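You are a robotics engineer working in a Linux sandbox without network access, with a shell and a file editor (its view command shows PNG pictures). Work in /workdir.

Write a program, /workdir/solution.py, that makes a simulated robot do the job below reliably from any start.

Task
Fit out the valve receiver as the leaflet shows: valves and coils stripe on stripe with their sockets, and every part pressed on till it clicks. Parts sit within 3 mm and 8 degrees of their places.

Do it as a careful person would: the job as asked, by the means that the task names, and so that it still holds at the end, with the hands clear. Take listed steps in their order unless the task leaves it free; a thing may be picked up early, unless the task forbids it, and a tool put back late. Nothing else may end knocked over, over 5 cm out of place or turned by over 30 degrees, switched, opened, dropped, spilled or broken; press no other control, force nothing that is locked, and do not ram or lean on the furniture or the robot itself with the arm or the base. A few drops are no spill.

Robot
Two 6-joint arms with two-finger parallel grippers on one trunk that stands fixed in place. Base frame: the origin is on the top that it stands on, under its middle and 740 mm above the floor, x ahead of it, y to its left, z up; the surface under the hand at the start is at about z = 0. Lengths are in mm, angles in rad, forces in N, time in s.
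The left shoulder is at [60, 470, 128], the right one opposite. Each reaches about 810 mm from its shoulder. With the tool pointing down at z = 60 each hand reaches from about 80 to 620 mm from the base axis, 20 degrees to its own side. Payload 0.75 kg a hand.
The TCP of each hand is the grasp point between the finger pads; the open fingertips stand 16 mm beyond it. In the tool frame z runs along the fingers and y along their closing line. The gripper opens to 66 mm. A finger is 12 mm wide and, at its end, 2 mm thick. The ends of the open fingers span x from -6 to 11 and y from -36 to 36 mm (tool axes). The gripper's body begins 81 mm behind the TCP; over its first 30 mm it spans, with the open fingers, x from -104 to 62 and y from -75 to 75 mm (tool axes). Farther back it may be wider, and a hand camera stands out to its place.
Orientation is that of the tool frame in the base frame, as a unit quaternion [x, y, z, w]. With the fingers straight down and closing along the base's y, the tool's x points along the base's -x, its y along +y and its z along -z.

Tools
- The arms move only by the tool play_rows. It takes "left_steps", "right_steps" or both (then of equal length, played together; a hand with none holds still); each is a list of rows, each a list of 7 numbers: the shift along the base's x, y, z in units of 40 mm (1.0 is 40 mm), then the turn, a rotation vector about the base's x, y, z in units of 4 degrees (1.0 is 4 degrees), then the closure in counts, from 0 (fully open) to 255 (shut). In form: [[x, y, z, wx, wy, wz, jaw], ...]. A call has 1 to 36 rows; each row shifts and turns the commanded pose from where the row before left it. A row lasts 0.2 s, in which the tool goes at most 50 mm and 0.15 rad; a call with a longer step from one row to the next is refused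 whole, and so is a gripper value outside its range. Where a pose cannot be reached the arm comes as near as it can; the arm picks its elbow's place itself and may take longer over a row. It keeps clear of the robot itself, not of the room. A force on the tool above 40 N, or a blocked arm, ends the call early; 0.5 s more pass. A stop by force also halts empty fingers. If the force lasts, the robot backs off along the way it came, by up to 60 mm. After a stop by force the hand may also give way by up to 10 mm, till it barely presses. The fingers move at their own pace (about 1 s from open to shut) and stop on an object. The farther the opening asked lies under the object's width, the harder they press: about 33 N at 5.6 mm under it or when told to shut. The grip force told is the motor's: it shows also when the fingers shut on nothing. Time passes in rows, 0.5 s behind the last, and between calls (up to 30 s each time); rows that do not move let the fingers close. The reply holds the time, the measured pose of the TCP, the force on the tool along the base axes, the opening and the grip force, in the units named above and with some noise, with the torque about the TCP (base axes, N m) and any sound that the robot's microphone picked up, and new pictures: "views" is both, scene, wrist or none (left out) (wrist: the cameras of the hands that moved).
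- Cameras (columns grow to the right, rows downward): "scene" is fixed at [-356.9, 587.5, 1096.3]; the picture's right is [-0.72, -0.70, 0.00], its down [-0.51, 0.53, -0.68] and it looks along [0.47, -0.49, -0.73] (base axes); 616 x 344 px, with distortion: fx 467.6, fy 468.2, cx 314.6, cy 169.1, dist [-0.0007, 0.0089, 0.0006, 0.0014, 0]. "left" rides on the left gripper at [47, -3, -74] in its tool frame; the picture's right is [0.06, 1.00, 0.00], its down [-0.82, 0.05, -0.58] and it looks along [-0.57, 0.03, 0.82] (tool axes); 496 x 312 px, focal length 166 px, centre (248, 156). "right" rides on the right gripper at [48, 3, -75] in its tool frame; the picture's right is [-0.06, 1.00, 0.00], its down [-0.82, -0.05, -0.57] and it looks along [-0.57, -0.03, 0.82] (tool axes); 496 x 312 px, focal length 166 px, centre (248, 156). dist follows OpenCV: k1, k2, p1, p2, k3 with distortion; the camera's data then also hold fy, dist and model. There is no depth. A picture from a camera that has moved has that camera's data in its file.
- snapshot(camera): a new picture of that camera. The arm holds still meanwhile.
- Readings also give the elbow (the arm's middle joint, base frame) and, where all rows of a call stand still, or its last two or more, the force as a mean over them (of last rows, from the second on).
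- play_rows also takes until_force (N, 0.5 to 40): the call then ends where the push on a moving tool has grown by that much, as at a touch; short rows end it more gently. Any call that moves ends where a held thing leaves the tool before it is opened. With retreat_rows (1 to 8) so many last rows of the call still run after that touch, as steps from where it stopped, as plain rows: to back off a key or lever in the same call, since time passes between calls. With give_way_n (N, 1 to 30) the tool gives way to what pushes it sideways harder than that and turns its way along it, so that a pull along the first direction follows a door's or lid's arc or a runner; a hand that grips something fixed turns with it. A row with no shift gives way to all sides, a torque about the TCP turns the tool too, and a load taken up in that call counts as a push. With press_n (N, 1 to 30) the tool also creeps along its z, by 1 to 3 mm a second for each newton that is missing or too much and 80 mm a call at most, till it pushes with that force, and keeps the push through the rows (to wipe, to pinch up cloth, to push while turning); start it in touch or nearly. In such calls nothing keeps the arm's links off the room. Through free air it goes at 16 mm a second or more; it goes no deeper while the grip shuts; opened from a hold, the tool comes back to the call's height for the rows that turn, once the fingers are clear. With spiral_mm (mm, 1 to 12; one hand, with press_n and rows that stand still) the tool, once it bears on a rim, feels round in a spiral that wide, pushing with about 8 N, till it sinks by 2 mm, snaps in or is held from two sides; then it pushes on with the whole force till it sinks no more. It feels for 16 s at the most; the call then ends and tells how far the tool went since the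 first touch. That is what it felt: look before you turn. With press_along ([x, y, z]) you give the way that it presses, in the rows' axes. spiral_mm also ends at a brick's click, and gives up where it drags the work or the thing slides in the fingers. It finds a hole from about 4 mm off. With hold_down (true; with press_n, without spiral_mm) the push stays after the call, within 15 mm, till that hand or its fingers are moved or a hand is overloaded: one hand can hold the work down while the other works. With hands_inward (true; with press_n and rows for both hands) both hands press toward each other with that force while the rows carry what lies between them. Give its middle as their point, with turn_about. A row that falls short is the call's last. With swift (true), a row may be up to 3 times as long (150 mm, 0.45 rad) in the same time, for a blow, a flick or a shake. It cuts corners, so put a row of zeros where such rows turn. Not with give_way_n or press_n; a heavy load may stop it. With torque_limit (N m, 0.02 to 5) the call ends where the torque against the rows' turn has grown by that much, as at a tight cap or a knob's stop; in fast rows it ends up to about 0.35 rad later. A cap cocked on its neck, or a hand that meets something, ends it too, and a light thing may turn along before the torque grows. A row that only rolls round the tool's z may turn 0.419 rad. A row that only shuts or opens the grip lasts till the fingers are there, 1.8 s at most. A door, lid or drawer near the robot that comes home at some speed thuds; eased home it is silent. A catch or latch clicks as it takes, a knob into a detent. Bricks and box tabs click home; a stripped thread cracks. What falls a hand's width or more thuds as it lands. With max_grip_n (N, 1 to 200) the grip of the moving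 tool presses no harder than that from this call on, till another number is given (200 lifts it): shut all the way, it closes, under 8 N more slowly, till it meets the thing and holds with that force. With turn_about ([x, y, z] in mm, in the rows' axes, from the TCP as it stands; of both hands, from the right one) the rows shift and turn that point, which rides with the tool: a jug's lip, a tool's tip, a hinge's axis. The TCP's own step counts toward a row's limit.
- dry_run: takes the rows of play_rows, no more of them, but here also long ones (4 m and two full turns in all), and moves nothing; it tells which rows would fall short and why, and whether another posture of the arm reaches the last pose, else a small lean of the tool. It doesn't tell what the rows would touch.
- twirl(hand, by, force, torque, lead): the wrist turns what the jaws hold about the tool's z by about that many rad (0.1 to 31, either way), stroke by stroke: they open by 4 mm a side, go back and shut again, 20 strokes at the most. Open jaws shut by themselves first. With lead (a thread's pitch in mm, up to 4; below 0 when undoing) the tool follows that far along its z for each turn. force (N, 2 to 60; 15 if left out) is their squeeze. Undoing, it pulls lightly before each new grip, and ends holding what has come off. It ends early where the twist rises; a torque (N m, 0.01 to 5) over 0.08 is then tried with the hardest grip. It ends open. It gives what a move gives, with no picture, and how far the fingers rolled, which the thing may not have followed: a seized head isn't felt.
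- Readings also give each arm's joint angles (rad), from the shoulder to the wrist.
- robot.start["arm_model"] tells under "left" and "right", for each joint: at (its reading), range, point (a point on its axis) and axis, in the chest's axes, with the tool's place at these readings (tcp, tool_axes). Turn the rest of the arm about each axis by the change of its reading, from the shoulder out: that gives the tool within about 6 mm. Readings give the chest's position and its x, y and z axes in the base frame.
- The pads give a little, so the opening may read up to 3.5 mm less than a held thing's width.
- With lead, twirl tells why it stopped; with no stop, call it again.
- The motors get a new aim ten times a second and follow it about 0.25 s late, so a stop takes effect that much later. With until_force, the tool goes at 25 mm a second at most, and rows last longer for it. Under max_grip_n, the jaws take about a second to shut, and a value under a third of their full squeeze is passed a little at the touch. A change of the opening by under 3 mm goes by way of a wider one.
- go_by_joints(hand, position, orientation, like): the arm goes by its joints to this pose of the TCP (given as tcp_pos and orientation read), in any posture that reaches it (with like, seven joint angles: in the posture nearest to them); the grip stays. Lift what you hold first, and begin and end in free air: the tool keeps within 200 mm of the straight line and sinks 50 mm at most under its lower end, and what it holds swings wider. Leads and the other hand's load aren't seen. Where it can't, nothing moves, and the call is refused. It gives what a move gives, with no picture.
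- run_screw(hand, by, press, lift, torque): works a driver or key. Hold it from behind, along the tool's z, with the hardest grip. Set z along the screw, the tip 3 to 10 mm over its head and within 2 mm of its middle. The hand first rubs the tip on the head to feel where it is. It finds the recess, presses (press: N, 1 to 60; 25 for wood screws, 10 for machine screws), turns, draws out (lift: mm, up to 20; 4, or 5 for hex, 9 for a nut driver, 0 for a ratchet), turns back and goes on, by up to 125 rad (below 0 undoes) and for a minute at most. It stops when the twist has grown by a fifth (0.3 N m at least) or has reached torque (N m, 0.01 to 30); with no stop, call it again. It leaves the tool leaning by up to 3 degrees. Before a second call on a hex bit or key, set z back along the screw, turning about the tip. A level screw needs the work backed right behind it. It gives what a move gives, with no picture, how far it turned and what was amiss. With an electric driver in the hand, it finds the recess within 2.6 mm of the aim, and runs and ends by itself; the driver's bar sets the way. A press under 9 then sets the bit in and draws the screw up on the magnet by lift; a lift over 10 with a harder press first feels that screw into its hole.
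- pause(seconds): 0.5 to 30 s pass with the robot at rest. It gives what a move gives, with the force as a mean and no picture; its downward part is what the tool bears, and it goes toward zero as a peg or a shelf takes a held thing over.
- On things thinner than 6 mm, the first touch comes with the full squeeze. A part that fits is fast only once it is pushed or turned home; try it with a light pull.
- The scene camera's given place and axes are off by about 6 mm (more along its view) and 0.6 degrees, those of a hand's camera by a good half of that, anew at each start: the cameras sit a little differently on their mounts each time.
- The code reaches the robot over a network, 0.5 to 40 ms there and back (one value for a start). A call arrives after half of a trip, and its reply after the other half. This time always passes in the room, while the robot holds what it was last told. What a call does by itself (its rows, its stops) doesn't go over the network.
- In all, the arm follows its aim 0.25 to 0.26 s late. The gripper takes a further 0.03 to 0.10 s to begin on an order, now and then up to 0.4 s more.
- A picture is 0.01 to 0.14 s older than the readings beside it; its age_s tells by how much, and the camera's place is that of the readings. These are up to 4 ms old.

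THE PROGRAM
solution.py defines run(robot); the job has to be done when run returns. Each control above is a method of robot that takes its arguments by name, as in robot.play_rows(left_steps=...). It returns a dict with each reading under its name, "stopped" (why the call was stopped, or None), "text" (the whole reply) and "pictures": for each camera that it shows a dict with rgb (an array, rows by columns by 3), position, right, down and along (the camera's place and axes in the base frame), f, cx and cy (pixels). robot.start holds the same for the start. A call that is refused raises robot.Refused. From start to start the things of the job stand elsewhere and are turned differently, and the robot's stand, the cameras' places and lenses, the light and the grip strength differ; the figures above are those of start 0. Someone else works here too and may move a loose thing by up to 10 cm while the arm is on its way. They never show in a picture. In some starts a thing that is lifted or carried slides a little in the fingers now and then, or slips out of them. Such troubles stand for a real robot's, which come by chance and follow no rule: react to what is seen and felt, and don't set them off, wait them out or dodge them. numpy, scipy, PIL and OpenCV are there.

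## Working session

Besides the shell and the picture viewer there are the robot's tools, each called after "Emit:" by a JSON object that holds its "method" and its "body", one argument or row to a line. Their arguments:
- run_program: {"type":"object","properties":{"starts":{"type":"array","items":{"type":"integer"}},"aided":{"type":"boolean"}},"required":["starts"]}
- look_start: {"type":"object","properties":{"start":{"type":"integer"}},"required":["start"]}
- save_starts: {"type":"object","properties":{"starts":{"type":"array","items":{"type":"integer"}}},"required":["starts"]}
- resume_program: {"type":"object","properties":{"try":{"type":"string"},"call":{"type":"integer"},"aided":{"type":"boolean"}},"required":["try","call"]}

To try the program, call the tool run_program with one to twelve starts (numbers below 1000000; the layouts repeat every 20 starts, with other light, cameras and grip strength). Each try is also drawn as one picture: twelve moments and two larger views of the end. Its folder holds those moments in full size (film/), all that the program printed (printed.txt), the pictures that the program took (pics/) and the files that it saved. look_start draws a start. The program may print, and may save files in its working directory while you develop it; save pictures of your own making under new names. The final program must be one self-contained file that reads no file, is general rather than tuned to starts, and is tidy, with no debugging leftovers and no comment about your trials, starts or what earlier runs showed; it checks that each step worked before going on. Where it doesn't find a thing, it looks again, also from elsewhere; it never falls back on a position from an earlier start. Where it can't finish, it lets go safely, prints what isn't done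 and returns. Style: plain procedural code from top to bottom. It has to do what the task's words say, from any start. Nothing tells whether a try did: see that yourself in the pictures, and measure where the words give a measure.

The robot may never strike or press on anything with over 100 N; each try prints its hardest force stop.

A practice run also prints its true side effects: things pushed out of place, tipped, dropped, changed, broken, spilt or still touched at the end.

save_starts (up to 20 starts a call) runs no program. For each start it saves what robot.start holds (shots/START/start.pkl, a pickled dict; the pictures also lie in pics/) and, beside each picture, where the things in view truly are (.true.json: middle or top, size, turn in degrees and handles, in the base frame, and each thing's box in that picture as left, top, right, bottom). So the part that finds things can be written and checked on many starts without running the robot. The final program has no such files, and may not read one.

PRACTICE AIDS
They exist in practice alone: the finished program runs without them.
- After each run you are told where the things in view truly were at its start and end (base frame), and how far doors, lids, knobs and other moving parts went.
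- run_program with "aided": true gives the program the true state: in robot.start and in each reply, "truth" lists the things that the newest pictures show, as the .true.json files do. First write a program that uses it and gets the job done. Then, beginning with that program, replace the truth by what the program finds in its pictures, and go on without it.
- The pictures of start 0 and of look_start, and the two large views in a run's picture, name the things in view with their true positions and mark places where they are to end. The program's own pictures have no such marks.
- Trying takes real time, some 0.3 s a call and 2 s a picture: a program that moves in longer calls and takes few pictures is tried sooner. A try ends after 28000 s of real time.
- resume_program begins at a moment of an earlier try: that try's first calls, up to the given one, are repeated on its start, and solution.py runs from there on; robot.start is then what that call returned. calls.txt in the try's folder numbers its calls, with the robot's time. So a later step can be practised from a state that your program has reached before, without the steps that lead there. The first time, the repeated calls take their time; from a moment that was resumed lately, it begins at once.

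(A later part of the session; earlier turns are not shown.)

```bash
cd /workdir; cat src/58_room.py src/60_planning.py
```

```text
# ---------------------------------------------------------------- getting to know the place

ROBOT_BODY = [cone(0, 0, 0, 900, 45, 45, (40, 42, 55))] + [
    cone(x, y, 0, top, radius, radius, (35, 35, 36)) for x, y, _ in SHOULDERS.values()
    for top, radius in ((25, 105), (130, 70))]
OUT_OF_BOUNDS = [box(745, 900, -900, 900, 0, 400), box(-200, 900, -900, -640, 0, 400), box(-200, 900, 640, 900, 0, 400)]
BEHIND_BOARD = np.array([190, 0, 0])


def scene_pixels(picture, points):
    x, y, z = ((points - picture["position"]) @ picture[axis] for axis in ("right", "down", "along"))
    return np.stack([x / z * picture["f"] + picture["cx"], y / z * picture["fy"] + picture["cy"]], -1)


def scene_agreement(picture, image, solids, m, shifts):
    """For each shift of the solids from m, how well their colours correlate with the scene camera's picture."""
    solids, origin = placed(m, solids), picture["position"]
    corners = unit(np.vstack([skin(s, 1000) for s in solids]) - origin)
    axes = np.array([picture["right"], picture["down"], picture["along"]])
    slopes = (corners @ axes[:2].T) / (corners @ axes[2:].T)
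    grid = np.meshgrid(*np.linspace(slopes.min(0) - 0.02, slopes.max(0) + 0.02, 48).T, [1])
    rays = unit(np.dstack(grid).reshape(-1, 3) @ axes)
    depth, index, colours, _ = cast(solids, origin, rays)
    widened = cv2.dilate(np.where(index < 0, 0, depth).reshape(48, 48), np.ones((5, 5))).ravel()
    points = (origin + rays * np.where(index < 0, widened, depth)[:, None])[widened > 0]
    expected = log_colour(np.where(index[:, None] < 0, TABLE[0].top, colours))[widened > 0]
    seen = sample(image, scene_pixels(picture, points + shifts[:, None]))
    expected, seen = (3 * logs - 2.5 * logs.mean(-1, keepdims=True) for logs in (expected, seen))
    expected, seen = (unit((logs - logs.mean(-2, keepdims=True)).reshape(logs.shape[:-2] + (-1,)))
                      for logs in (expected, seen))
    return seen @ expected


def find_in_scene(picture, solids, middle, spread):
    """The pose on the table, about middle, at which the solids agree best with the scene picture, and how well."""
    matrix = np.array([[picture["f"], 0, picture["cx"]], [0, picture["fy"], picture["cy"]], [0, 0, 1]])
    image = log_colour(cv2.undistort(picture["rgb"], matrix, np.array(picture["dist"], float)))
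    best = (-1, shift(*middle, 0))
    for reach, step, turns in ((spread, 20, np.arange(-64, 65, 8)), (24, 6, np.arange(-8, 9, 2)),
                               (8, 2, np.arange(-2, 2.1, 0.5))):
        offsets = np.arange(-reach, reach + 1, step)
        shifts, start, best = np.dstack(np.meshgrid(offsets, offsets, [0])).reshape(-1, 3), best[1], (-1, None)
        for m in start @ pose(rz(np.radians(turns))):
            scores = scene_agreement(picture, cv2.GaussianBlur(image, (0, 0), 0.5 + step / 10), solids, m, shifts)
            best = max(best, (scores.max(), shift(*shifts[scores.argmax()]) @ m), key=lambda pair: pair[0])
    return best


def leaflet_steps(m, forwards, sideways):
    """The leaflet at m as a flight of steps for the height map, with this much to spare forwards and sideways."""
    return placed(m, [box(-forwards, 193, -210 - sideways, 210 + sideways, 0, 4)] + [
        box(8 + 0.51 * z - forwards, 193, -210 - sideways, 210 + sideways, 0, z + 8) for z in range(0, 262, 8)])


def find_leaflet(views):
    """The pose behind the receiver at which the views show paper just within the leaflet's outline and not round it."""
    sides = [apply(LEAFLET[1].pose, [(0, y * sign, z) for z in range(-140, -20, 10) for sign in (-1, 1)])
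             for y in (203, 217)]
    inside, outside = (np.vstack([rim, [(x, y, 3) for y in range(-200, 201, 20)]]) for rim, x in zip(sides, (6, -7)))
    places = BEHIND_BOARD + np.dstack(np.meshgrid(np.arange(-30, 31, 3), np.arange(-80, 81, 4), [0])).reshape(-1, 3)
    poses = (world.board @ pose(rz(np.radians([-2, 0, 2]))[:, None], places)).reshape(-1, 4, 4)
    paper = [np.exp(-unlikeness(view.balanced, np.array(PAPER), 0.75, 1.45, 1, 0.04))[..., None] for view in views]
    scores = fused(views, paper, apply(poses, inside))[0] - fused(views, paper, apply(poses, outside))[0]
    return poses[scores.mean((1, 2)).argmax()]


def map_room(leaflet_solids, clutter=np.zeros(MAP_SIZE, np.float32)):
    world.heights = with_solids(clutter, world.receiver + ROBOT_BODY + OUT_OF_BOUNDS + leaflet_solids)


def clutter_heights(views):
    """How high the things may be that lie round the board, or that may lie where the views do not reach."""
    floor = floor_between(MAP_CORNER, MAP_CORNER + CELL * np.array(MAP_SIZE))
    heights = np.clip(1.8 * (clutter_depth(views, floor) - PITCH), 0, UNKNOWN_HEIGHT) * (floor[..., 2] < BOARD_TOP / 2)
    return cv2.resize(np.float32(heights), MAP_SIZE[::-1])


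def meet_receiver(hand):
    """Looks at the receiver until two views agree on it, which calibrates the arm. Tells whether they did."""
    agreed, unlearnt, ground = 0, (hand.errors, hand.covariance), wary_terrain()
    park(other_hand(hand), ground)
    landmarks = apply(world.board, [(x, y, SOCKET_TOP) for x in range(-90, 91, 30) for y in range(-150, 151, 30)])
    for _, m in choose_views([hand], ground + 50, landmarks + 50 * UP, 5):
        if travel(hand, ground, m):
            quality = look(hand).quality
            note("meet", hand.side, quality, m)
            agreed = agreed + 1 if quality > 0.28 else 0
            if not agreed:
                hand.errors, hand.covariance = unlearnt
            if agreed == 2:
                return True
    return False


def get_to_know_the_place():
    """Finds the receiver, calibrates the arms on it, and finds what lies round it. Tells whether that worked."""
    picture = robot.start["pictures"]["scene"]
    for _ in range(3):
        world.board = find_in_scene(picture, receiver_solids(), (380, 0), 240)[1]
        world.receiver = placed(world.board, receiver_solids())
        map_room(leaflet_steps(world.board @ shift(*BEHIND_BOARD), 30, 80))
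        for side in SHOULDERS:
            world.hands[side] = new_hand(side)
            draw_in(world.hands[side])
        if all(meet_receiver(hand) for hand in world.hands.values()):
            break
        for hand in world.hands.values():
            park(hand, wary_terrain())
        picture = robot.snapshot(camera="scene")["pictures"]["scene"]
    else:
        return False
    views = survey(*work_area(), 18)
    for view in views:
        view.camera = tool_at(view.hand, view.joints) @ mount(view.hand)
        set_against(view)
    leaflet = find_leaflet(views)
    world.fixtures = placed(leaflet, LEAFLET) + ROBOT_BODY
    for view in views:
        set_against(view)
    map_room(leaflet_steps(leaflet, 3, 8), clutter_heights(views))
    take_in(views, *work_area())
    return True


# ---------------------------------------------------------------- planning grasps and regrasps

HEADINGS = np.arange(0, 360, 15)
SPINS = pose(rz(np.radians(HEADINGS)))
SLANTS = (-122, -110, -100, -80, -71, -62, -45, -25, 0, 12, 22, 32, 42, 52, 62, 68, 74, 82, 94, 102, 110, 122, 138)
SKEWS, ROLLS = (0, -14, 14, -27, 27, -36, 36), (0, -9, 9, -16, 16)
NEVER = 1000.0
ROOM_COST = np.array([NEVER, 20, 7, 3, 1, 0])
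WIDE, NARROW = 18.0, 7.0
PAD = np.array([4.0, 0, 16])


def grasp_set(kind):
    """The tool's poses in the part's frame, by heading and by slant and height, and what each of the latter costs."""
    poses, choices = [], []
    skin_points = np.vstack([skin(s, 3) for s in kind.hull])
    for height, width in kind.holds:
        for slant in SLANTS:
            sine, cosine = np.abs([np.sin(np.radians(slant)), np.cos(np.radians(slant))])
            beyond = np.clip((kind.bite - 6 * cosine) / sine, -1, 3 + 6 * sine ** 2) if sine > 0.5 else 3
            m = pose(leaning(90, slant), UP * height) @ shift(*UP * beyond - PAD)
            x, y, z = apply(inverse(m), skin_points).T
            low, high, gap = (np.interp(-z, -FINGER[:, 0], FINGER[:, i]) for i in (1, 2, 3))
            pinched = (z < 16) & (x > low) & (x < high) & (np.abs(y) > width / 2 + gap + 1.1)
            if not pinched.any() and distance(HAND_BODY, np.c_[x, y, z]).min() > 9:
                poses.append(pose(rz(-np.pi / 2)) @ m)
                choices.append((slant, height, width))
    slant, height, width = np.array(choices).T
    cost = 2.5 * (slant < 0) + 1.0 * (np.abs(slant) > 100) + 5.0 * (height > 90) + np.zeros((len(HEADINGS), 1))
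    flat_on = (HEADINGS[:, None] % 180 == 0) & (kind.turn_step == 90)
    cost += NEVER * (HEADINGS[:, None] % kind.turn_step != 0) + 15 * flat_on
    width = np.where(flat_on, 2 * kind.lying, width)
    return Record(poses=SPINS[:, None] @ np.array(poses), height=height, width=width, cost=cost)


def access_cost(hands, ground, kind, poses, width, lift=38):
    """What it costs each of the hands to come down on these tool poses from lift above, round a part this wide."""
    costs = np.full((len(hands),) + poses.shape[:-2], NEVER)
    level = (np.abs(poses[..., 2, 1]) < 0.55) & (poses[..., 2, 2] < -0.1)
    some, width = poses[level], np.broadcast_to(width, level.shape)[level]
    found = np.zeros((len(hands), len(some))) + 16 * some[:, 2, 1] ** 2
    for cost, hand in zip(found, hands):
        q, above = joints_for(hand, some), joints_for(hand, raised(some, lift))
        spare = np.minimum(leeway(q), leeway(above))
        smooth = np.abs(above - q).max(-1) < 0.3 + lift / 150
        clear = margins_kept(ground, forearm_points(hand, q), 50) == len(MARGINS)
        cost += np.where((spare > 0.02) & smooth & clear, 14 * np.maximum(0.25 - spare, 0), NEVER)
        cost += 0.6 * np.abs(q[:, 3]) + 0.2 * np.abs(q[:, 5]) + 1.5 * np.maximum(1.2 - q[:, 2], 0)
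    usable = (found < NEVER).any(0)
    some, width = some[usable], width[usable]
    room = ROOM_COST[hand_room(ground, some, width + WIDE)]
    tight = room > 3
    room[tight] = np.minimum(room[tight], 3 + ROOM_COST[hand_room(ground, raised(some[tight], 0.45 * kind.bite),
                                                                  width[tight] + NARROW)])
    found[:, usable] += room
    costs[:, level] = np.minimum(found, NEVER)
    return costs


def passing_width(kind, m, width):
    """The width that the fingers must clear on their way down to a grip this wide on a part at m."""
    return np.where(lies(m), width, kind.widest)


def seat_poses(part, seat):
    """The poses of the part's frame in which it sits rightly in this seat."""
    return seat @ pose(rz(-part.stripe)) @ SPINS[::part.kind.symmetry // 15]


def fitting_cost(hands, ground, kind, poses, seat):
    """What it costs to fit a part that is held with the tool at these poses: low, slanted, in sight of the stripe."""
    slant = np.degrees(np.arctan2(-poses[..., 2, 0], -poses[..., 2, 2]))
    height = apply(poses, PAD)[..., 2] - seat[2, 3]
    cost = 0.08 * np.abs(slant - kind.best_slant) + 0.12 * np.abs(height - kind.best_height) + NEVER * (slant < -8)
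    if kind.stripe:
        aside = np.degrees(np.arccos(np.clip(poses[..., :3, 1] @ -seat[:3, 0], -1, 1)))
        cost = cost + (aside / 32) ** 2 + NEVER * (aside > 56)
    return np.minimum(cost + access_cost(hands, ground, kind, poses, kind.widest - 6, kind.entry + 32), NEVER)


def free_spots(ground, radius, count):
    """Flat places of this radius beside the chassis, well spread and as roomy as can be."""
    heights = np.ascontiguousarray(ground[..., 0])
    disc = cv2.getStructuringElement(cv2.MORPH_ELLIPSE, (2 * int(radius / CELL) + 1,) * 2)
    flat = (cv2.dilate(heights, disc) - cv2.erode(heights, disc) < 1) & (heights < BOARD_TOP + 1)
    room = cv2.distanceTransform(np.uint8(heights < BOARD_TOP + 4), cv2.DIST_L2, 3) * CELL
    places = np.dstack(np.meshgrid(np.arange(-240, 150, 10), np.arange(-320, 321, 10))).reshape(-1, 2)
    places, handy = places + world.board[:2, 3], -0.05 * np.abs(places[:, 0] + 110)
    merit = np.where(height_at(flat, places), np.minimum(height_at(room, places), 75), 0) + handy
    spots = []
    while len(spots) < count and merit.max() > radius:
        best = places[merit.argmax()]
        spots.append(np.r_[best, height_at(heights, best)])
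        merit[np.linalg.norm(places - best, axis=1) < 75] = 0
    return spots


def resting_poses(ground, kind):
    """Poses in which a part of this kind can be put down, and for each a cost by its spin about its own axis."""
    poses, costs = [], []
    if kind.stripe:
        rings = apply(world.board, [(x, y, RING_FOOT) for x, y in RINGS])
        poses += [shift(*ring) for ring in rings if height_at(ground, ring)[MARGINS.index(24) + 1] < RING_TOP + 1]
    elif kind.pins < 1:
        poses += [shift(*spot) for spot in free_spots(ground, 24, 12)]
    costs += [np.full(len(HEADINGS), 8.0)] * len(poses)
    for spot in free_spots(ground, kind.widest / 2 + 20, 5) if kind.length > kind.widest else ():
        for heading in np.radians(HEADINGS[::3]):
            m = pose(rz(heading) @ rx(np.pi / 2), spot + UP * kind.lying) @ shift(0, 0, -kind.length / 2)
            if np.abs(height_at(ground, apply(m, kind.points))[:, :4] - spot[2]).max() < 1:
                poses.append(m)
                costs.append(np.where(HEADINGS % (180 if kind.turn_step == 90 else 15), NEVER, 13.0))
    return np.array(poses).reshape(-1, 4, 4), np.array(costs).reshape(-1, len(HEADINGS))


def make_plan(part, seat, ground):
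    """What it costs to get the part into the seat from each grasp: at once, and by putting it down on the way."""
    kind, hands, spins = part.kind, list(world.hands.values()), np.arange(len(HEADINGS))
    grasps = grasp_set(kind)
    fitting = fitting_cost(hands, ground, kind, seat_poses(part, seat)[0] @ grasps.poses, seat)
    fitting = np.min([np.roll(fitting, -k, 1) for k in spins[::kind.symmetry // 15]], 0)
    rests, rest_costs = resting_poses(ground, kind)
    access = [access_cost(hands, ground, kind, m @ grasps.poses, passing_width(kind, m, grasps.width)) for m in rests]
    access = np.float32(access).reshape((-1,) + fitting.shape)[:, :, (spins[:, None] + spins) % len(spins)]
    by_resting = NEVER
    for _ in range(3):
        held = np.float32(np.minimum(fitting, by_resting) + grasps.cost)
        resting = np.minimum((access + held[:, None]).min((1, 3, 4)), 80)
        if kind.stripe:
            resting = 0.5 * resting + 0.25 * (np.roll(resting, 1, 1) + np.roll(resting, -1, 1))
        resting = resting + rest_costs
        by_resting = (access + np.float32(resting)[:, None, :, None, None]).min((0, 2), initial=NEVER)
    return Record(grasps=grasps, fitting=fitting, by_resting=by_resting, rests=rests, resting=resting, seat=seat,
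                  ground=ground, stripe=part.stripe)


def approaches(part, grasps):
    """The tool's poses from which the fingers, as they shut, turn the part into each grasp, the width that they must
    clear, and the cost: squarely, askew to a crystal or a lying part, or rolled over a lying crystal."""
    middles, upward, boxy = pose(position=np.outer(grasps.height, UP)), part.pose[2, :3], part.kind.turn_step == 90
    for roll in ROLLS if boxy and lies(part.pose) else ROLLS[:1]:
        for skew in SKEWS if boxy or lies(part.pose) else SKEWS[:1]:
            lift = upward * 0.22 * abs(roll) * (abs(upward[0]) < 0.15)
            askew = pose(turn(upward * np.radians(skew)) @ rz(np.radians(roll)), lift)
            width = passing_width(part.kind, part.pose, grasps.width) / np.cos(np.radians(skew)) + 0.15 * abs(skew)
            cost = 0.25 * abs(skew) + 8 * (abs(skew) > 30) + 0.6 * abs(roll) + 2.5 * np.linalg.norm(lift)
            yield middles @ askew @ inverse(middles) @ grasps.poses, width, cost


def choose_grasp(part, plan, ground, may_fit):
    """The best way to begin: its cost, its hand, the tool's pose in the part's frame, and the part's width there.
    Where there is no other, the part is taken by the very tips of the fingers."""
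    hands, grasps, kind = list(world.hands.values()), plan.grasps, part.kind
    onward = grasps.cost + np.minimum(plan.by_resting, plan.fitting + NEVER * (not may_fit))
    for side, grasp in part.failures:
        onward[list(world.hands).index(side)] += 6 * np.exp(-np.abs(grasps.poses - grasp)[..., :3, :3].sum((-1, -2)))
    best = Record(cost=np.inf)
    for shallower, penalty in ((0, 0), (0.35 * kind.bite, 35)):
        for poses, width, cost in approaches(part, grasps):
            if onward.min() + penalty + cost < best.cost:
                costs = access_cost(hands, ground, kind, raised(part.pose @ poses, shallower), width)
                costs += onward + penalty + cost
                hand, heading, choice = np.unravel_index(costs.argmin(), costs.shape)
                at = (heading, choice)
                if costs.min() < best.cost:
                    best = Record(cost=costs.min(), hand=hands[hand], approach=poses[at], passing=width[at],
                                  grasp=grasps.poses[at], width=grasps.width[at])
    return best


def choose_target(hand, plan, may_fit):
    """The best way on with the part in the hand: its cost, the pose to bring it to, and whether that is its seat."""
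    part, grasp, ground = hand.held, inverse(hand.grip), plan.ground
    seats, rests = seat_poses(part, plan.seat), (plan.rests[:, None] @ SPINS).reshape(-1, 4, 4)
    fitting = fitting_cost([hand], ground, part.kind, seats @ grasp, plan.seat)[0] + NEVER * (not may_fit)
    resting = access_cost([hand], ground, part.kind, rests @ grasp, part.kind.widest)[0] + plan.resting.ravel()
    targets = np.concatenate([seats, rests])
    costs = np.r_[fitting, resting] + np.linalg.norm(targets[:, :3, 3] - tool(hand)[:3, 3], axis=1) / 400
    return Record(cost=costs.min(), pose=targets[costs.argmin()], fits=costs.argmin() < len(seats))
```

Emit:
{"method": "run_program", "body": {
  "starts": [619,600,601,602,603,604,605,606]
}}

```text
start 619: the program ran to its end; ended at 1207 s after 683 calls; force stops 0; side effects: none; picture: runs/040_start619/film.png
truly, at the start (base frame, mm): small valve middle [321.0, 279.0, 15.0], turned 1.0 degrees; small valve middle [202.0, 104.0, 41.0], turned -37.0 degrees; tall valve middle [506.0, -126.0, 30.0], turned 93.0 degrees; black metal valve middle [543.0, -372.0, 42.0], turned -159.0 degrees; red coil middle [179.0, -83.0, 40.0], turned -95.0 degrees; green coil middle [469.0, -281.0, 25.0], turned -89.0 degrees; blue crystal middle [210.0, -349.0, 13.0], turned -127.0 degrees; yellow crystal middle [221.0, -170.0, 14.0], turned -46.0 degrees; screening can middle [588.0, 202.0, 20.0], turned -88.0 degrees; fluted knob middle [145.0, 84.0, 11.0], turned 155.0 degrees; screening can middle [249.0, 46.0, 56.0], turned -179.0 degrees; fluted knob middle [515.0, -2.0, 20.0], turned 48.0 degrees; orange t-shirt middle [278.0, 398.0, 51.0], its own corners (two of the hem, then the upper outer ends) [[279.0, 484.0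, 1.0], [250.0, 446.0, 2.0], [187.0, 320.0, 1.0], [208.0, 464.0, 1.0]], the middle of its top edge [241.0, 345.0, 77.0], 11% lying open; receiver chassis middle [374.0, -64.0, 65.0], turned -90.0 degrees; folded blue t-shirt middle [583.0, 387.0, 29.0], turned -89.0 degrees; blue work board middle [374.0, -64.0, 13.0], turned -90.0 degrees
truly, at the end (base frame, mm): tall valve middle [372.0, -50.0, 117.0], turned -90.0 degrees; black metal valve middle [366.0, -120.0, 103.0], turned -90.0 degrees; red coil middle [432.0, -12.0, 101.0], turned -92.0 degrees; green coil middle [374.0, 20.0, 101.0], turned -89.0 degrees; blue crystal middle [312.0, -24.0, 81.0], turned 90.0 degrees; yellow crystal middle [312.0, -80.0, 81.0], turned 89.0 degrees; screening can middle [432.0, -76.0, 106.0], turned -128.0 degrees; fluted knob middle [316.0, -164.0, 76.0], turned 50.0 degrees; screening can middle [432.0, 52.0, 106.0], turned 159.0 degrees; fluted knob middle [316.0, 48.0, 76.0], turned 142.0 degrees; orange t-shirt middle [278.0, 398.0, 50.0], its own corners (two of the hem, then the upper outer ends) [[279.0, 484.0, 1.0], [250.0, 446.0, 2.0], [185.0, 320.0, 1.0], [207.0, 465.0, 1.0]], the middle of its top edge [241.0, 343.0, 75.0], 11% lying open; green t-shirt middle [328.0, -518.0, 42.0], its own corners (two of the hem, then the upper outer ends) [[292.0, -397.0, 2.0], [195.0, -551.0, 11.0], [265.0, -576.0, 11.0], [342.0, -465.0, 1.0]], the middle of its top edge [277.0, -623.0, 8.0], 12% lying open; folded blue t-shirt middle [583.0, 387.0, 29.0], turned -89.0 degrees; folded blue t-shirt middle [588.0, 393.0, 10.0], turned -91.0 degrees; receiver chassis middle [374.0, -64.0, 65.0], turned -90.0 degrees; blue work board middle [374.0, -64.0, 13.0], turned -90.0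 degrees
Every part is pressed home.

start 600: the program ran to its end; ended at 1012 s after 544 calls; force stops 0; side effects: none; picture: runs/040_start600/film.png
truly, at the start (base frame, mm): small valve middle [541.0, 170.0, 21.0], turned -74.0 degrees; small valve middle [228.0, -11.0, 24.0], turned -87.0 degrees; tall valve middle [420.0, -370.0, 24.0], turned 71.0 degrees; black metal valve middle [176.0, -260.0, 42.0], turned 109.0 degrees; red coil middle [419.0, -252.0, 25.0], turned -32.0 degrees; blue crystal middle [250.0, -278.0, 14.0], turned -48.0 degrees; yellow crystal middle [559.0, -398.0, 5.0], turned -17.0 degrees; screening can middle [292.0, 202.0, 56.0], turned 109.0 degrees; fluted knob middle [235.0, 78.0, 20.0], turned 1.0 degrees; screening can middle [162.0, 135.0, 20.0], turned 98.0 degrees; fluted knob middle [504.0, 44.0, 20.0], turned -80.0 degrees; receiver chassis middle [374.0, -64.0, 65.0], turned -90.0 degrees; blue work board middle [374.0, -64.0, 13.0], turned -90.0 degrees; green t-shirt middle [328.0, -518.0, 42.0], its own corners (two of the hem, then the upper outer ends) [[292.0, -397.0, 2.0], [195.0, -551.0, 11.0], [265.0, -576.0, 11.0], [342.0, -465.0, 1.0]], the middle of its top edge [277.0, -623.0, 8.0], 12% lying open; receiver leaflet middle [668.0, -28.0, 133.0], turned -90.0 degrees; orange t-shirt middle [278.0, 398.0, 51.0], its own corners (two of the hem, then the upper outer ends) [[279.0, 484.0, 1.0], [250.0, 446.0, 2.0], [187.0, 320.0, 1.0], [208.0, 464.0, 1.0]], the middle of its top edge [241.0, 344.0, 77.0], 11% lying open
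truly, at the end (base frame, mm): tall valve middle [372.0, -50.0, 117.0], turned -89.0 degrees; black metal valve middle [366.0, -120.0, 103.0], turned -89.0 degrees; red coil middle [432.0, -12.0, 101.0], turned -89.0 degrees; green coil middle [374.0, 20.0, 101.0], turned -90.0 degrees; blue crystal middle [312.0, -24.0, 81.0], turned 92.0 degrees; yellow crystal middle [312.0, -80.0, 81.0], turned -87.0 degrees; screening can middle [432.0, 52.0, 106.0], turned -103.0 degrees; fluted knob middle [316.0, -164.0, 76.0], turned -44.0 degrees; screening can middle [432.0, -76.0, 106.0], turned -133.0 degrees; fluted knob middle [316.0, 48.0, 76.0], turned -127.0 degrees; orange t-shirt middle [278.0, 398.0, 51.0], its own corners (two of the hem, then the upper outer ends) [[279.0, 484.0, 1.0], [250.0, 446.0, 2.0], [187.0, 320.0, 1.0], [208.0, 464.0, 1.0]], the middle of its top edge [241.0, 344.0, 77.0], 11% lying open; green t-shirt middle [329.0, -518.0, 42.0], its own corners (two of the hem, then the upper outer ends) [[292.0, -397.0, 2.0], [195.0, -551.0, 11.0], [265.0, -576.0, 11.0], [342.0, -465.0, 1.0]], the middle of its top edge [277.0, -623.0, 8.0], 12% lying open; grey caddy middle [319.0, 688.0, 21.0], turned -90.0 degrees; folded blue t-shirt middle [583.0, 387.0, 29.0], turned -89.0 degrees; folded blue t-shirt middle [588.0, 393.0, 10.0], turned -91.0 degrees; receiver chassis middle [374.0, -64.0, 65.0], turned -90.0 degrees
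Every part is pressed home.

start 601: the program ran to its end; ended at 1027 s after 571 calls; force stops 0; side effects: none; picture: runs/040_start601/film.png
truly, at the start (base frame, mm): small valve middle [254.0, 83.0, 24.0], turned -163.0 degrees; small valve middle [282.0, 146.0, 24.0], turned -111.0 degrees; tall valve middle [419.0, -325.0, 29.0], turned 42.0 degrees; black metal valve middle [233.0, -112.0, 24.0], turned -130.0 degrees; red coil middle [474.0, -382.0, 40.0], turned -101.0 degrees; green coil middle [195.0, -249.0, 40.0], turned -41.0 degrees; blue crystal middle [504.0, -21.0, 14.0], turned -68.0 degrees; yellow crystal middle [182.0, -316.0, 5.0], turned -11.0 degrees; screening can middle [347.0, 158.0, 56.0], turned 175.0 degrees; fluted knob middle [151.0, -67.0, 11.0], turned -149.0 degrees; screening can middle [127.0, 180.0, 47.0], turned 157.0 degrees; fluted knob middle [501.0, 37.0, 20.0], turned 146.0 degrees; receiver chassis middle [374.0, -64.0, 65.0], turned -90.0 degrees; blue work board middle [374.0, -64.0, 13.0], turned -90.0 degrees; orange t-shirt middle [278.0, 398.0, 51.0], its own corners (two of the hem, then the upper outer ends) [[279.0, 484.0, 1.0], [250.0, 446.0, 2.0], [187.0, 320.0, 1.0], [208.0, 464.0, 1.0]], the middle of its top edge [241.0, 344.0, 77.0], 11% lying open; receiver leaflet middle [652.0, -91.0, 133.0], turned -89.0 degrees
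truly, at the end (base frame, mm): tall valve middle [371.0, -50.0, 117.0], turned -89.0 degrees; black metal valve middle [365.0, -120.0, 103.0], turned -91.0 degrees; red coil middle [431.0, -12.0, 101.0], turned -89.0 degrees; green coil middle [373.0, 20.0, 101.0], turned -88.0 degrees; blue crystal middle [311.0, -24.0, 81.0], turned 91.0 degrees; yellow crystal middle [311.0, -80.0, 81.0], turned -90.0 degrees; screening can middle [431.0, 52.0, 106.0], turned -155.0 degrees; fluted knob middle [315.0, -164.0, 76.0], turned 80.0 degrees; screening can middle [431.0, -76.0, 106.0], turned 113.0 degrees; fluted knob middle [315.0, 48.0, 76.0], turned -123.0 degrees; orange t-shirt middle [278.0, 398.0, 51.0], its own corners (two of the hem, then the upper outer ends) [[279.0, 484.0, 1.0], [250.0, 446.0, 2.0], [187.0, 320.0, 1.0], [208.0, 464.0, 1.0]], the middle of its top edge [241.0, 344.0, 77.0], 11% lying open; green t-shirt middle [329.0, -518.0, 42.0], its own corners (two of the hem, then the upper outer ends) [[292.0, -397.0, 2.0], [195.0, -551.0, 11.0], [265.0, -576.0, 11.0], [342.0, -465.0, 1.0]], the middle of its top edge [277.0, -623.0, 8.0], 12% lying open; grey caddy middle [319.0, 688.0, 21.0], turned -90.0 degrees; folded blue t-shirt middle [583.0, 387.0, 29.0], turned -89.0 degrees; folded blue t-shirt middle [588.0, 393.0, 10.0], turned -91.0 degrees; receiver chassis middle [373.0, -64.0, 65.0], turned -90.0 degrees
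Every part is pressed home.

start 602: the program ran to its end; ended at 1030 s after 577 calls; force stops 0; side effects: none; picture: runs/040_start602/film.png
truly, at the start (base frame, mm): small valve middle [305.0, 188.0, 24.0], turned 70.0 degrees; small valve middle [227.0, 119.0, 24.0], turned 104.0 degrees; tall valve middle [512.0, -55.0, 30.0], turned 97.0 degrees; black metal valve middle [176.0, -136.0, 42.0], turned -115.0 degrees; red coil middle [236.0, -180.0, 24.0], turned -88.0 degrees; green coil middle [419.0, -403.0, 16.0], turned 15.0 degrees; blue crystal middle [247.0, -80.0, 14.0], turned -47.0 degrees; yellow crystal middle [535.0, -301.0, 20.0], turned 95.0 degrees; screening can middle [472.0, 191.0, 56.0], turned -90.0 degrees; fluted knob middle [230.0, 54.0, 20.0], turned 0.0 degrees; screening can middle [406.0, 127.0, 56.0], turned 66.0 degrees; fluted knob middle [197.0, 221.0, 15.0], turned 13.0 degrees; receiver chassis middle [374.0, -64.0, 65.0], turned -90.0 degrees; blue work board middle [374.0, -64.0, 13.0], turned -90.0 degrees; orange t-shirt middle [278.0, 398.0, 51.0], its own corners (two of the hem, then the upper outer ends) [[279.0, 484.0, 1.0], [250.0, 446.0, 2.0], [187.0, 320.0, 1.0], [208.0, 464.0, 1.0]], the middle of its top edge [241.0, 344.0, 77.0], 11% lying open; receiver leaflet middle [656.0, -56.0, 133.0], turned -89.0 degrees
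truly, at the end (base frame, mm): tall valve middle [372.0, -50.0, 117.0], turned -90.0 degrees; black metal valve middle [366.0, -120.0, 103.0], turned -88.0 degrees; red coil middle [431.0, -12.0, 101.0], turned -89.0 degrees; green coil middle [373.0, 20.0, 101.0], turned -89.0 degrees; blue crystal middle [311.0, -24.0, 81.0], turned 91.0 degrees; yellow crystal middle [312.0, -80.0, 81.0], turned 92.0 degrees; screening can middle [431.0, 52.0, 106.0], turned -69.0 degrees; fluted knob middle [315.0, 48.0, 76.0], turned 4.0 degrees; screening can middle [432.0, -76.0, 106.0], turned -173.0 degrees; fluted knob middle [316.0, -164.0, 76.0], turned 177.0 degrees; orange t-shirt middle [278.0, 398.0, 51.0], its own corners (two of the hem, then the upper outer ends) [[279.0, 484.0, 1.0], [250.0, 446.0, 2.0], [187.0, 320.0, 1.0], [208.0, 464.0, 1.0]], the middle of its top edge [241.0, 344.0, 77.0], 11% lying open; green t-shirt middle [333.0, -517.0, 39.0], its own corners (two of the hem, then the upper outer ends) [[292.0, -397.0, 2.0], [194.0, -550.0, 11.0], [266.0, -573.0, 12.0], [342.0, -465.0, 1.0]], the middle of its top edge [276.0, -621.0, 7.0], 13% lying open; grey caddy middle [319.0, 688.0, 21.0], turned -90.0 degrees; folded blue t-shirt middle [583.0, 387.0, 29.0], turned -89.0 degrees; folded blue t-shirt middle [588.0, 393.0, 10.0], turned -91.0 degrees; receiver chassis middle [374.0, -64.0, 65.0], turned -90.0 degrees
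Every part is pressed home.

start 603: the program ran to its end; ended at 1246 s after 654 calls; force stops 0; side effects: none; picture: runs/040_start603/film.png
truly, at the start (base frame, mm): small valve middle [267.0, 129.0, 24.0], turned -82.0 degrees; small valve middle [204.0, -5.0, 21.0], turned 79.0 degrees; tall valve middle [237.0, -411.0, 22.0], turned 115.0 degrees; black metal valve middle [496.0, -404.0, 42.0], turned 119.0 degrees; red coil middle [480.0, -252.0, 52.0], turned 154.0 degrees; green coil middle [327.0, -324.0, 25.0], turned 29.0 degrees; blue crystal middle [192.0, -119.0, 5.0], turned 179.0 degrees; screening can middle [508.0, 53.0, 56.0], turned 168.0 degrees; fluted knob middle [85.0, 167.0, 11.0], turned 66.0 degrees; screening can middle [515.0, -119.0, 56.0], turned 148.0 degrees; fluted knob middle [553.0, 176.0, 11.0], turned -96.0 degrees; receiver chassis middle [374.0, -64.0, 65.0], turned -90.0 degrees; blue work board middle [374.0, -64.0, 13.0], turned -90.0 degrees; green t-shirt middle [328.0, -518.0, 42.0], its own corners (two of the hem, then the upper outer ends) [[291.0, -397.0, 3.0], [195.0, -551.0, 11.0], [265.0, -576.0, 11.0], [342.0, -465.0, 1.0]], the middle of its top edge [277.0, -623.0, 8.0], 12% lying open; receiver leaflet middle [666.0, -81.0, 133.0], turned -91.0 degrees; orange t-shirt middle [278.0, 398.0, 51.0], its own corners (two of the hem, then the upper outer ends) [[279.0, 484.0, 1.0], [250.0, 446.0, 2.0], [187.0, 320.0, 1.0], [208.0, 464.0, 1.0]], the middle of its top edge [241.0, 344.0, 77.0], 11% lying open
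truly, at the end (base frame, mm): tall valve middle [378.0, -46.0, 117.0], turned -88.0 degrees; black metal valve middle [373.0, -116.0, 103.0], turned -87.0 degrees; red coil middle [437.0, -6.0, 101.0], turned -89.0 degrees; green coil middle [378.0, 24.0, 101.0], turned -87.0 degrees; blue crystal middle [317.0, -21.0, 81.0], turned 90.0 degrees; yellow crystal middle [319.0, -77.0, 81.0], turned 92.0 degrees; screening can middle [436.0, 58.0, 106.0], turned -131.0 degrees; fluted knob middle [320.0, 51.0, 76.0], turned 97.0 degrees; screening can middle [438.0, -70.0, 106.0], turned 156.0 degrees; fluted knob middle [324.0, -161.0, 76.0], turned -110.0 degrees; orange t-shirt middle [278.0, 398.0, 51.0], its own corners (two of the hem, then the upper outer ends) [[279.0, 484.0, 1.0], [250.0, 446.0, 2.0], [187.0, 320.0, 1.0], [208.0, 464.0, 1.0]], the middle of its top edge [241.0, 344.0, 77.0], 11% lying open; green t-shirt middle [328.0, -518.0, 42.0], its own corners (two of the hem, then the upper outer ends) [[292.0, -397.0, 2.0], [195.0, -550.0, 11.0], [265.0, -576.0, 11.0], [342.0, -465.0, 1.0]], the middle of its top edge [277.0, -623.0, 8.0], 12% lying open; grey caddy middle [319.0, 688.0, 21.0], turned -90.0 degrees; folded blue t-shirt middle [583.0, 387.0, 29.0], turned -89.0 degrees; receiver chassis middle [380.0, -60.0, 65.0], turned -89.0 degrees; folded blue t-shirt middle [588.0, 393.0, 10.0], turned -91.0 degrees
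Every part is pressed home.

start 604: the program ran to its end; ended at 1083 s after 606 calls; force stops 0; side effects: none; picture: runs/040_start604/film.png
truly, at the start (base frame, mm): small valve middle [233.0, 54.0, 24.0], turned 134.0 degrees; small valve middle [211.0, 121.0, 23.0], turned -105.0 degrees; tall valve middle [284.0, -348.0, 30.0], turned -162.0 degrees; black metal valve middle [526.0, -50.0, 24.0], turned -26.0 degrees; red coil middle [512.0, -383.0, 40.0], turned 18.0 degrees; green coil middle [219.0, -268.0, 25.0], turned -58.0 degrees; blue crystal middle [228.0, -20.0, 14.0], turned 99.0 degrees; yellow crystal middle [247.0, -92.0, 14.0], turned 148.0 degrees; screening can middle [496.0, 174.0, 56.0], turned -73.0 degrees; fluted knob middle [160.0, -77.0, 11.0], turned -72.0 degrees; screening can middle [512.0, 45.0, 56.0], turned 179.0 degrees; fluted knob middle [206.0, 207.0, 16.0], turned 144.0 degrees; receiver chassis middle [374.0, -64.0, 65.0], turned -90.0 degrees; blue work board middle [374.0, -64.0, 13.0], turned -90.0 degrees; orange t-shirt middle [278.0, 398.0, 51.0], its own corners (two of the hem, then the upper outer ends) [[279.0, 484.0, 1.0], [250.0, 446.0, 2.0], [187.0, 320.0, 1.0], [208.0, 464.0, 1.0]], the middle of its top edge [241.0, 344.0, 77.0], 11% lying open; green t-shirt middle [328.0, -518.0, 42.0], its own corners (two of the hem, then the upper outer ends) [[292.0, -397.0, 2.0], [195.0, -551.0, 11.0], [265.0, -576.0, 11.0], [342.0, -465.0, 1.0]], the middle of its top edge [277.0, -623.0, 8.0], 12% lying open
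truly, at the end (base frame, mm): tall valve middle [372.0, -50.0, 117.0], turned -90.0 degrees; black metal valve middle [366.0, -120.0, 103.0], turned -88.0 degrees; red coil middle [432.0, -12.0, 101.0], turned -90.0 degrees; green coil middle [374.0, 20.0, 101.0], turned -88.0 degrees; blue crystal middle [312.0, -24.0, 81.0], turned 91.0 degrees; yellow crystal middle [312.0, -80.0, 81.0], turned 91.0 degrees; screening can middle [432.0, 52.0, 106.0], turned -68.0 degrees; fluted knob middle [316.0, 48.0, 76.0], turned -56.0 degrees; screening can middle [432.0, -76.0, 106.0], turned -106.0 degrees; fluted knob middle [316.0, -164.0, 76.0], turned -59.0 degrees; orange t-shirt middle [278.0, 398.0, 51.0], its own corners (two of the hem, then the upper outer ends) [[279.0, 484.0, 1.0], [250.0, 446.0, 2.0], [187.0, 320.0, 1.0], [208.0, 464.0, 1.0]], the middle of its top edge [241.0, 344.0, 77.0], 11% lying open; green t-shirt middle [328.0, -518.0, 42.0], its own corners (two of the hem, then the upper outer ends) [[292.0, -397.0, 2.0], [195.0, -551.0, 11.0], [265.0, -576.0, 11.0], [342.0, -465.0, 1.0]], the middle of its top edge [277.0, -623.0, 8.0], 12% lying open; grey caddy middle [319.0, 688.0, 21.0], turned -90.0 degrees; folded blue t-shirt middle [583.0, 387.0, 29.0], turned -89.0 degrees; folded blue t-shirt middle [588.0, 393.0, 10.0], turned -91.0 degrees; receiver chassis middle [374.0, -64.0, 65.0], turned -90.0 degrees
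Every part is pressed home.

start 605: the program ran to its end; ended at 1149 s after 637 calls; force stops 0; side effects: none; picture: runs/040_start605/film.png
truly, at the start (base frame, mm): small valve middle [255.0, 199.0, 24.0], turned -117.0 degrees; small valve middle [517.0, 62.0, 24.0], turned 95.0 degrees; tall valve middle [318.0, -303.0, 29.0], turned -12.0 degrees; black metal valve middle [184.0, -230.0, 42.0], turned 125.0 degrees; red coil middle [197.0, -54.0, 40.0], turned -178.0 degrees; green coil middle [522.0, -207.0, 24.0], turned -116.0 degrees; blue crystal middle [555.0, -398.0, 5.0], turned -9.0 degrees; yellow crystal middle [180.0, -150.0, 5.0], turned -90.0 degrees; screening can middle [434.0, 186.0, 56.0], turned 57.0 degrees; fluted knob middle [359.0, 280.0, 11.0], turned 86.0 degrees; screening can middle [163.0, 176.0, 47.0], turned 143.0 degrees; fluted knob middle [525.0, 171.0, 20.0], turned -112.0 degrees; receiver chassis middle [374.0, -64.0, 65.0], turned -90.0 degrees; blue work board middle [374.0, -64.0, 13.0], turned -90.0 degrees; orange t-shirt middle [278.0, 398.0, 51.0], its own corners (two of the hem, then the upper outer ends) [[279.0, 484.0, 1.0], [250.0, 446.0, 2.0], [187.0, 320.0, 1.0], [208.0, 464.0, 1.0]], the middle of its top edge [241.0, 344.0, 77.0], 11% lying open; receiver leaflet middle [659.0, -64.0, 133.0], turned -90.0 degrees
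truly, at the end (base frame, mm): tall valve middle [372.0, -50.0, 117.0], turned -88.0 degrees; black metal valve middle [366.0, -120.0, 103.0], turned -88.0 degrees; red coil middle [432.0, -12.0, 101.0], turned -90.0 degrees; green coil middle [374.0, 20.0, 101.0], turned -90.0 degrees; blue crystal middle [312.0, -24.0, 81.0], turned -89.0 degrees; yellow crystal middle [312.0, -80.0, 81.0], turned -90.0 degrees; screening can middle [432.0, 52.0, 106.0], turned 66.0 degrees; fluted knob middle [316.0, -164.0, 76.0], turned 11.0 degrees; screening can middle [432.0, -76.0, 106.0], turned 113.0 degrees; fluted knob middle [316.0, 48.0, 76.0], turned -141.0 degrees; orange t-shirt middle [278.0, 398.0, 51.0], its own corners (two of the hem, then the upper outer ends) [[279.0, 484.0, 1.0], [250.0, 446.0, 2.0], [187.0, 320.0, 1.0], [208.0, 464.0, 1.0]], the middle of its top edge [241.0, 344.0, 77.0], 11% lying open; green t-shirt middle [328.0, -518.0, 42.0], its own corners (two of the hem, then the upper outer ends) [[292.0, -397.0, 2.0], [195.0, -551.0, 11.0], [265.0, -576.0, 11.0], [342.0, -465.0, 1.0]], the middle of its top edge [277.0, -623.0, 8.0], 12% lying open; grey caddy middle [319.0, 688.0, 21.0], turned -90.0 degrees; folded blue t-shirt middle [583.0, 387.0, 29.0], turned -89.0 degrees; folded blue t-shirt middle [588.0, 393.0, 10.0], turned -91.0 degrees; receiver chassis middle [374.0, -64.0, 65.0], turned -90.0 degrees
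Every part is pressed home.

start 606: the program ran to its end; ended at 984 s after 552 calls; force stops 0; side effects: none; picture: runs/040_start606/film.png
truly, at the start (base frame, mm): small valve middle [207.0, 5.0, 21.0], turned -55.0 degrees; small valve middle [228.0, 154.0, 24.0], turned -92.0 degrees; tall valve middle [174.0, -310.0, 21.0], turned -62.0 degrees; black metal valve middle [477.0, -373.0, 42.0], turned 13.0 degrees; red coil middle [98.0, -216.0, 16.0], turned 171.0 degrees; green coil middle [331.0, -288.0, 25.0], turned -17.0 degrees; blue crystal middle [530.0, -295.0, 14.0], turned -66.0 degrees; yellow crystal middle [154.0, -257.0, 5.0], turned -7.0 degrees; screening can middle [430.0, 190.0, 56.0], turned -108.0 degrees; fluted knob middle [134.0, 153.0, 11.0], turned 137.0 degrees; screening can middle [522.0, 108.0, 56.0], turned -99.0 degrees; fluted knob middle [222.0, -93.0, 20.0], turned 89.0 degrees; receiver chassis middle [374.0, -64.0, 65.0], turned -90.0 degrees; blue work board middle [374.0, -64.0, 13.0], turned -90.0 degrees; receiver leaflet middle [668.0, -77.0, 133.0], turned -90.0 degrees; orange t-shirt middle [278.0, 398.0, 51.0], its own corners (two of the hem, then the upper outer ends) [[279.0, 484.0, 1.0], [250.0, 446.0, 2.0], [187.0, 320.0, 1.0], [208.0, 464.0, 1.0]], the middle of its top edge [241.0, 344.0, 77.0], 11% lying open
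truly, at the end (base frame, mm): tall valve middle [372.0, -50.0, 117.0], turned -90.0 degrees; black metal valve middle [366.0, -120.0, 103.0], turned -88.0 degrees; red coil middle [432.0, -12.0, 101.0], turned -90.0 degrees; green coil middle [374.0, 20.0, 101.0], turned -89.0 degrees; blue crystal middle [312.0, -24.0, 81.0], turned 90.0 degrees; yellow crystal middle [312.0, -80.0, 81.0], turned 88.0 degrees; screening can middle [432.0, 52.0, 106.0], turned -157.0 degrees; fluted knob middle [316.0, -164.0, 76.0], turned 62.0 degrees; screening can middle [432.0, -76.0, 106.0], turned -83.0 degrees; fluted knob middle [316.0, 48.0, 76.0], turned 92.0 degrees; orange t-shirt middle [278.0, 398.0, 51.0], its own corners (two of the hem, then the upper outer ends) [[279.0, 484.0, 1.0], [250.0, 446.0, 2.0], [187.0, 320.0, 1.0], [208.0, 464.0, 1.0]], the middle of its top edge [241.0, 344.0, 77.0], 11% lying open; green t-shirt middle [328.0, -518.0, 42.0], its own corners (two of the hem, then the upper outer ends) [[292.0, -397.0, 2.0], [195.0, -551.0, 11.0], [265.0, -576.0, 11.0], [342.0, -465.0, 1.0]], the middle of its top edge [277.0, -623.0, 8.0], 12% lying open; grey caddy middle [319.0, 688.0, 21.0], turned -90.0 degrees; folded blue t-shirt middle [583.0, 387.0, 29.0], turned -89.0 degrees; folded blue t-shirt middle [588.0, 393.0, 10.0], turned -91.0 degrees; receiver chassis middle [374.0, -64.0, 65.0], turned -90.0 degrees
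Every part is pressed home.
```

View /workdir/runs/040_start619/film.png

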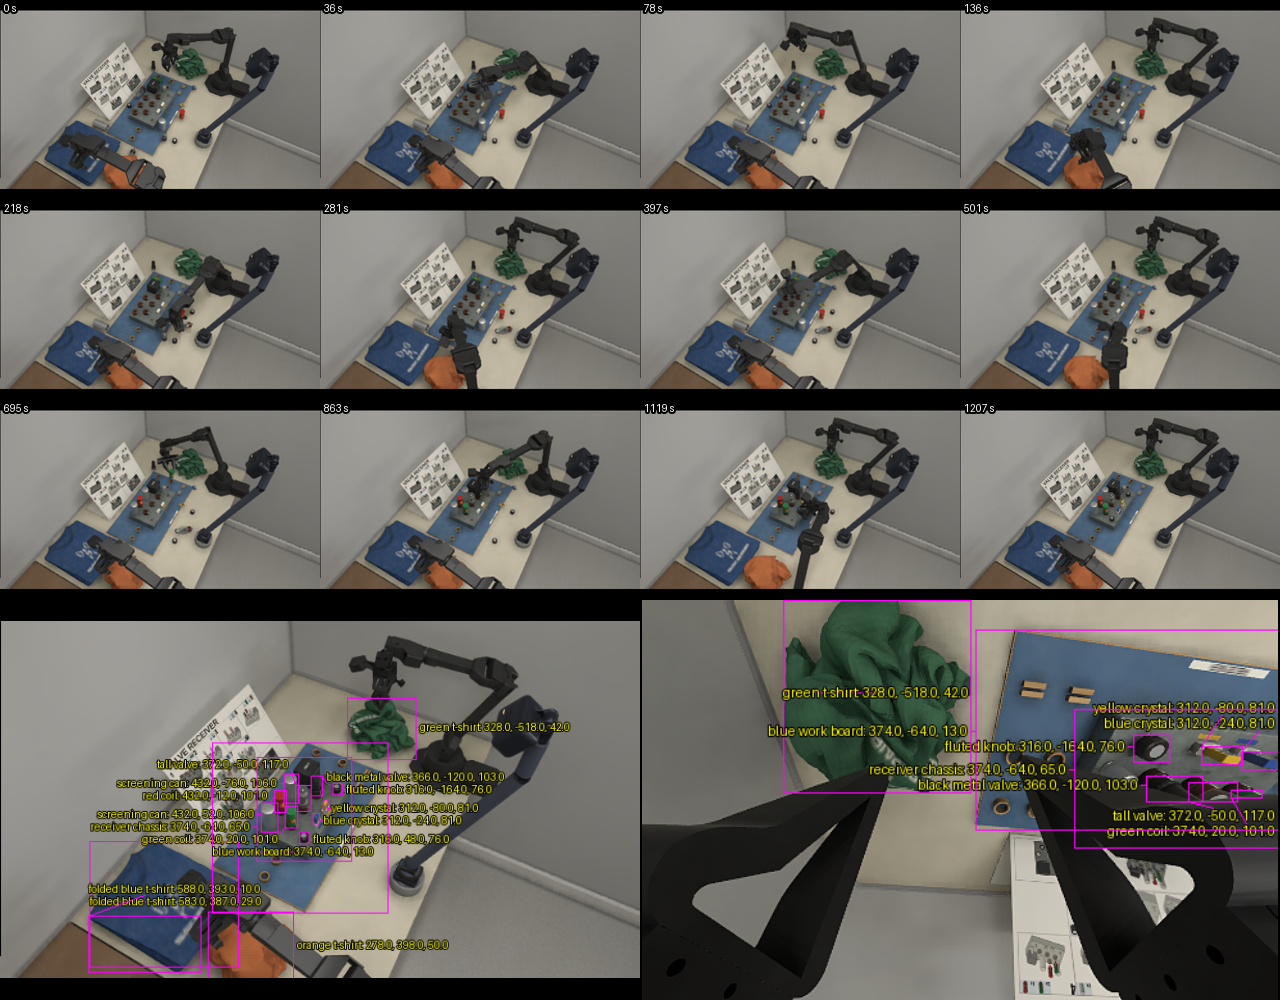

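```bash
cd /workdir; cp solution.py bak/solution_040.py; ls runs/040_start619 | head; head -c 1500 runs/040_start619/calls.txt; echo; grep -c . runs/040_start619/calls.txt; grep -i -c "heard\|snap\b" runs/040_start619/calls.txt; cat dev/crops.py | head -40
```

```text
calls.txt
film
film.png
pics
printed.txt
solution.py
1 4.2 s play_rows
2 7.6 s play_rows
3 7.7 s snapshot
4 16.4 s play_rows
5 16.4 s snapshot
6 21.1 s play_rows
7 24.6 s play_rows
8 24.6 s snapshot
9 36.1 s play_rows
10 36.1 s snapshot
11 40.9 s play_rows
12 44.2 s play_rows
13 44.2 s snapshot
14 46.8 s play_rows
15 46.8 s snapshot
16 49.3 s play_rows
17 49.4 s snapshot
18 52.7 s play_rows
19 52.7 s snapshot
20 58.5 s play_rows
21 58.5 s snapshot
22 60.3 s play_rows
23 60.3 s snapshot
24 63.2 s play_rows
25 65.6 s play_rows
26 65.6 s snapshot
27 67.7 s play_rows
28 67.7 s snapshot
29 69.5 s play_rows
30 69.5 s snapshot
31 72.0 s play_rows
32 72.0 s snapshot
33 76.1 s play_rows
34 76.1 s snapshot
35 78.2 s play_rows
36 78.2 s snapshot
37 81.6 s play_rows
38 81.6 s snapshot
39 83.3 s play_rows
40 83.3 s snapshot
41 85.6 s play_rows
42 85.7 s snapshot
43 87.6 s play_rows
44 87.6 s snapshot
45 91.9 s play_rows
46 91.9 s snapshot
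47 93.6 s play_rows
48 93.6 s snapshot
49 98.7 s play_rows
50 135.7 s play_rows
51 138.5 s play_rows
52 138.5 s snapshot
53 145.2 s play_rows
54 145.3 s snapshot
55 147.7 s play_rows
56 147.8 s snapshot
57 150.8 s play_rows
58 173.2 s play_rows
59 173.2 s snapshot
60 174.8 s play_rows
61 174.8 s snapshot
62 177.3 s play_rows
63 179.2 s play_rows
64 180.6 s play_rows
65 181.7 s play_rows
66 182.8 s play_rows
67 182.8 s snapshot
68 186.9 s play_rows
69 186.9 s snapshot
70 189.2 s play_rows
71 190.4 s play_rows
72 191.5 s play_rows
73 193.0 s play_rows
74 194.4 s play_rows
75 202.7 s play_rows
76 202.7 s snap
683
0
# crops.py RUN x y z [maxdist] [a b]: crops of a non-debug run's pictures round a point
import sys,glob,json,cv2,numpy as np
run=glob.glob(f'/workdir/runs/{sys.argv[1]}*')[0];p=np.array(list(map(float,sys.argv[2:5])));far=float(sys.argv[5]) if len(sys.argv)>5 else 260
a,b=(int(sys.argv[6]),int(sys.argv[7])) if len(sys.argv)>7 else (0,9999)
out=[]
for f in sorted(glob.glob(run+'/pics/*.json'),key=lambda f:int(f.split('/')[-1].split('_')[0])):
    n=int(f.split('/')[-1].split('_')[0])
    if 'scene' in f or not a<=n<=b: continue
    c=json.load(open(f));d=p-c['position'];z=d@c['along']
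    if z<20 or np.linalg.norm(d)>far: continue
    u,v=d@c['right']/z*166+248,d@c['down']/z*166+156
    if not(20<u<476 and 20<v<250): continue
    h=int(np.clip(166*55/z,30,90));im=cv2.getRectSubPix(cv2.imread(f[:-5]+'.png'),(2*h,2*h),(u,v));im=cv2.resize(im,(150,150),interpolation=cv2.INTER_CUBIC)
    cv2.putText(im,f'{n}{f.split("_")[-1][0]} {np.linalg.norm(d):.0f}',(2,12),0,.42,(0,255,255),1);out.append(im)
print(len(out));out=out[::len(out)//60+1]
out+=[0*out[0]]*(-len(out)%10)
cv2.imwrite('/workdir/v/a.png',np.vstack([np.hstack(out[i:i+10]) for i in range(0,len(out),10)]))
```

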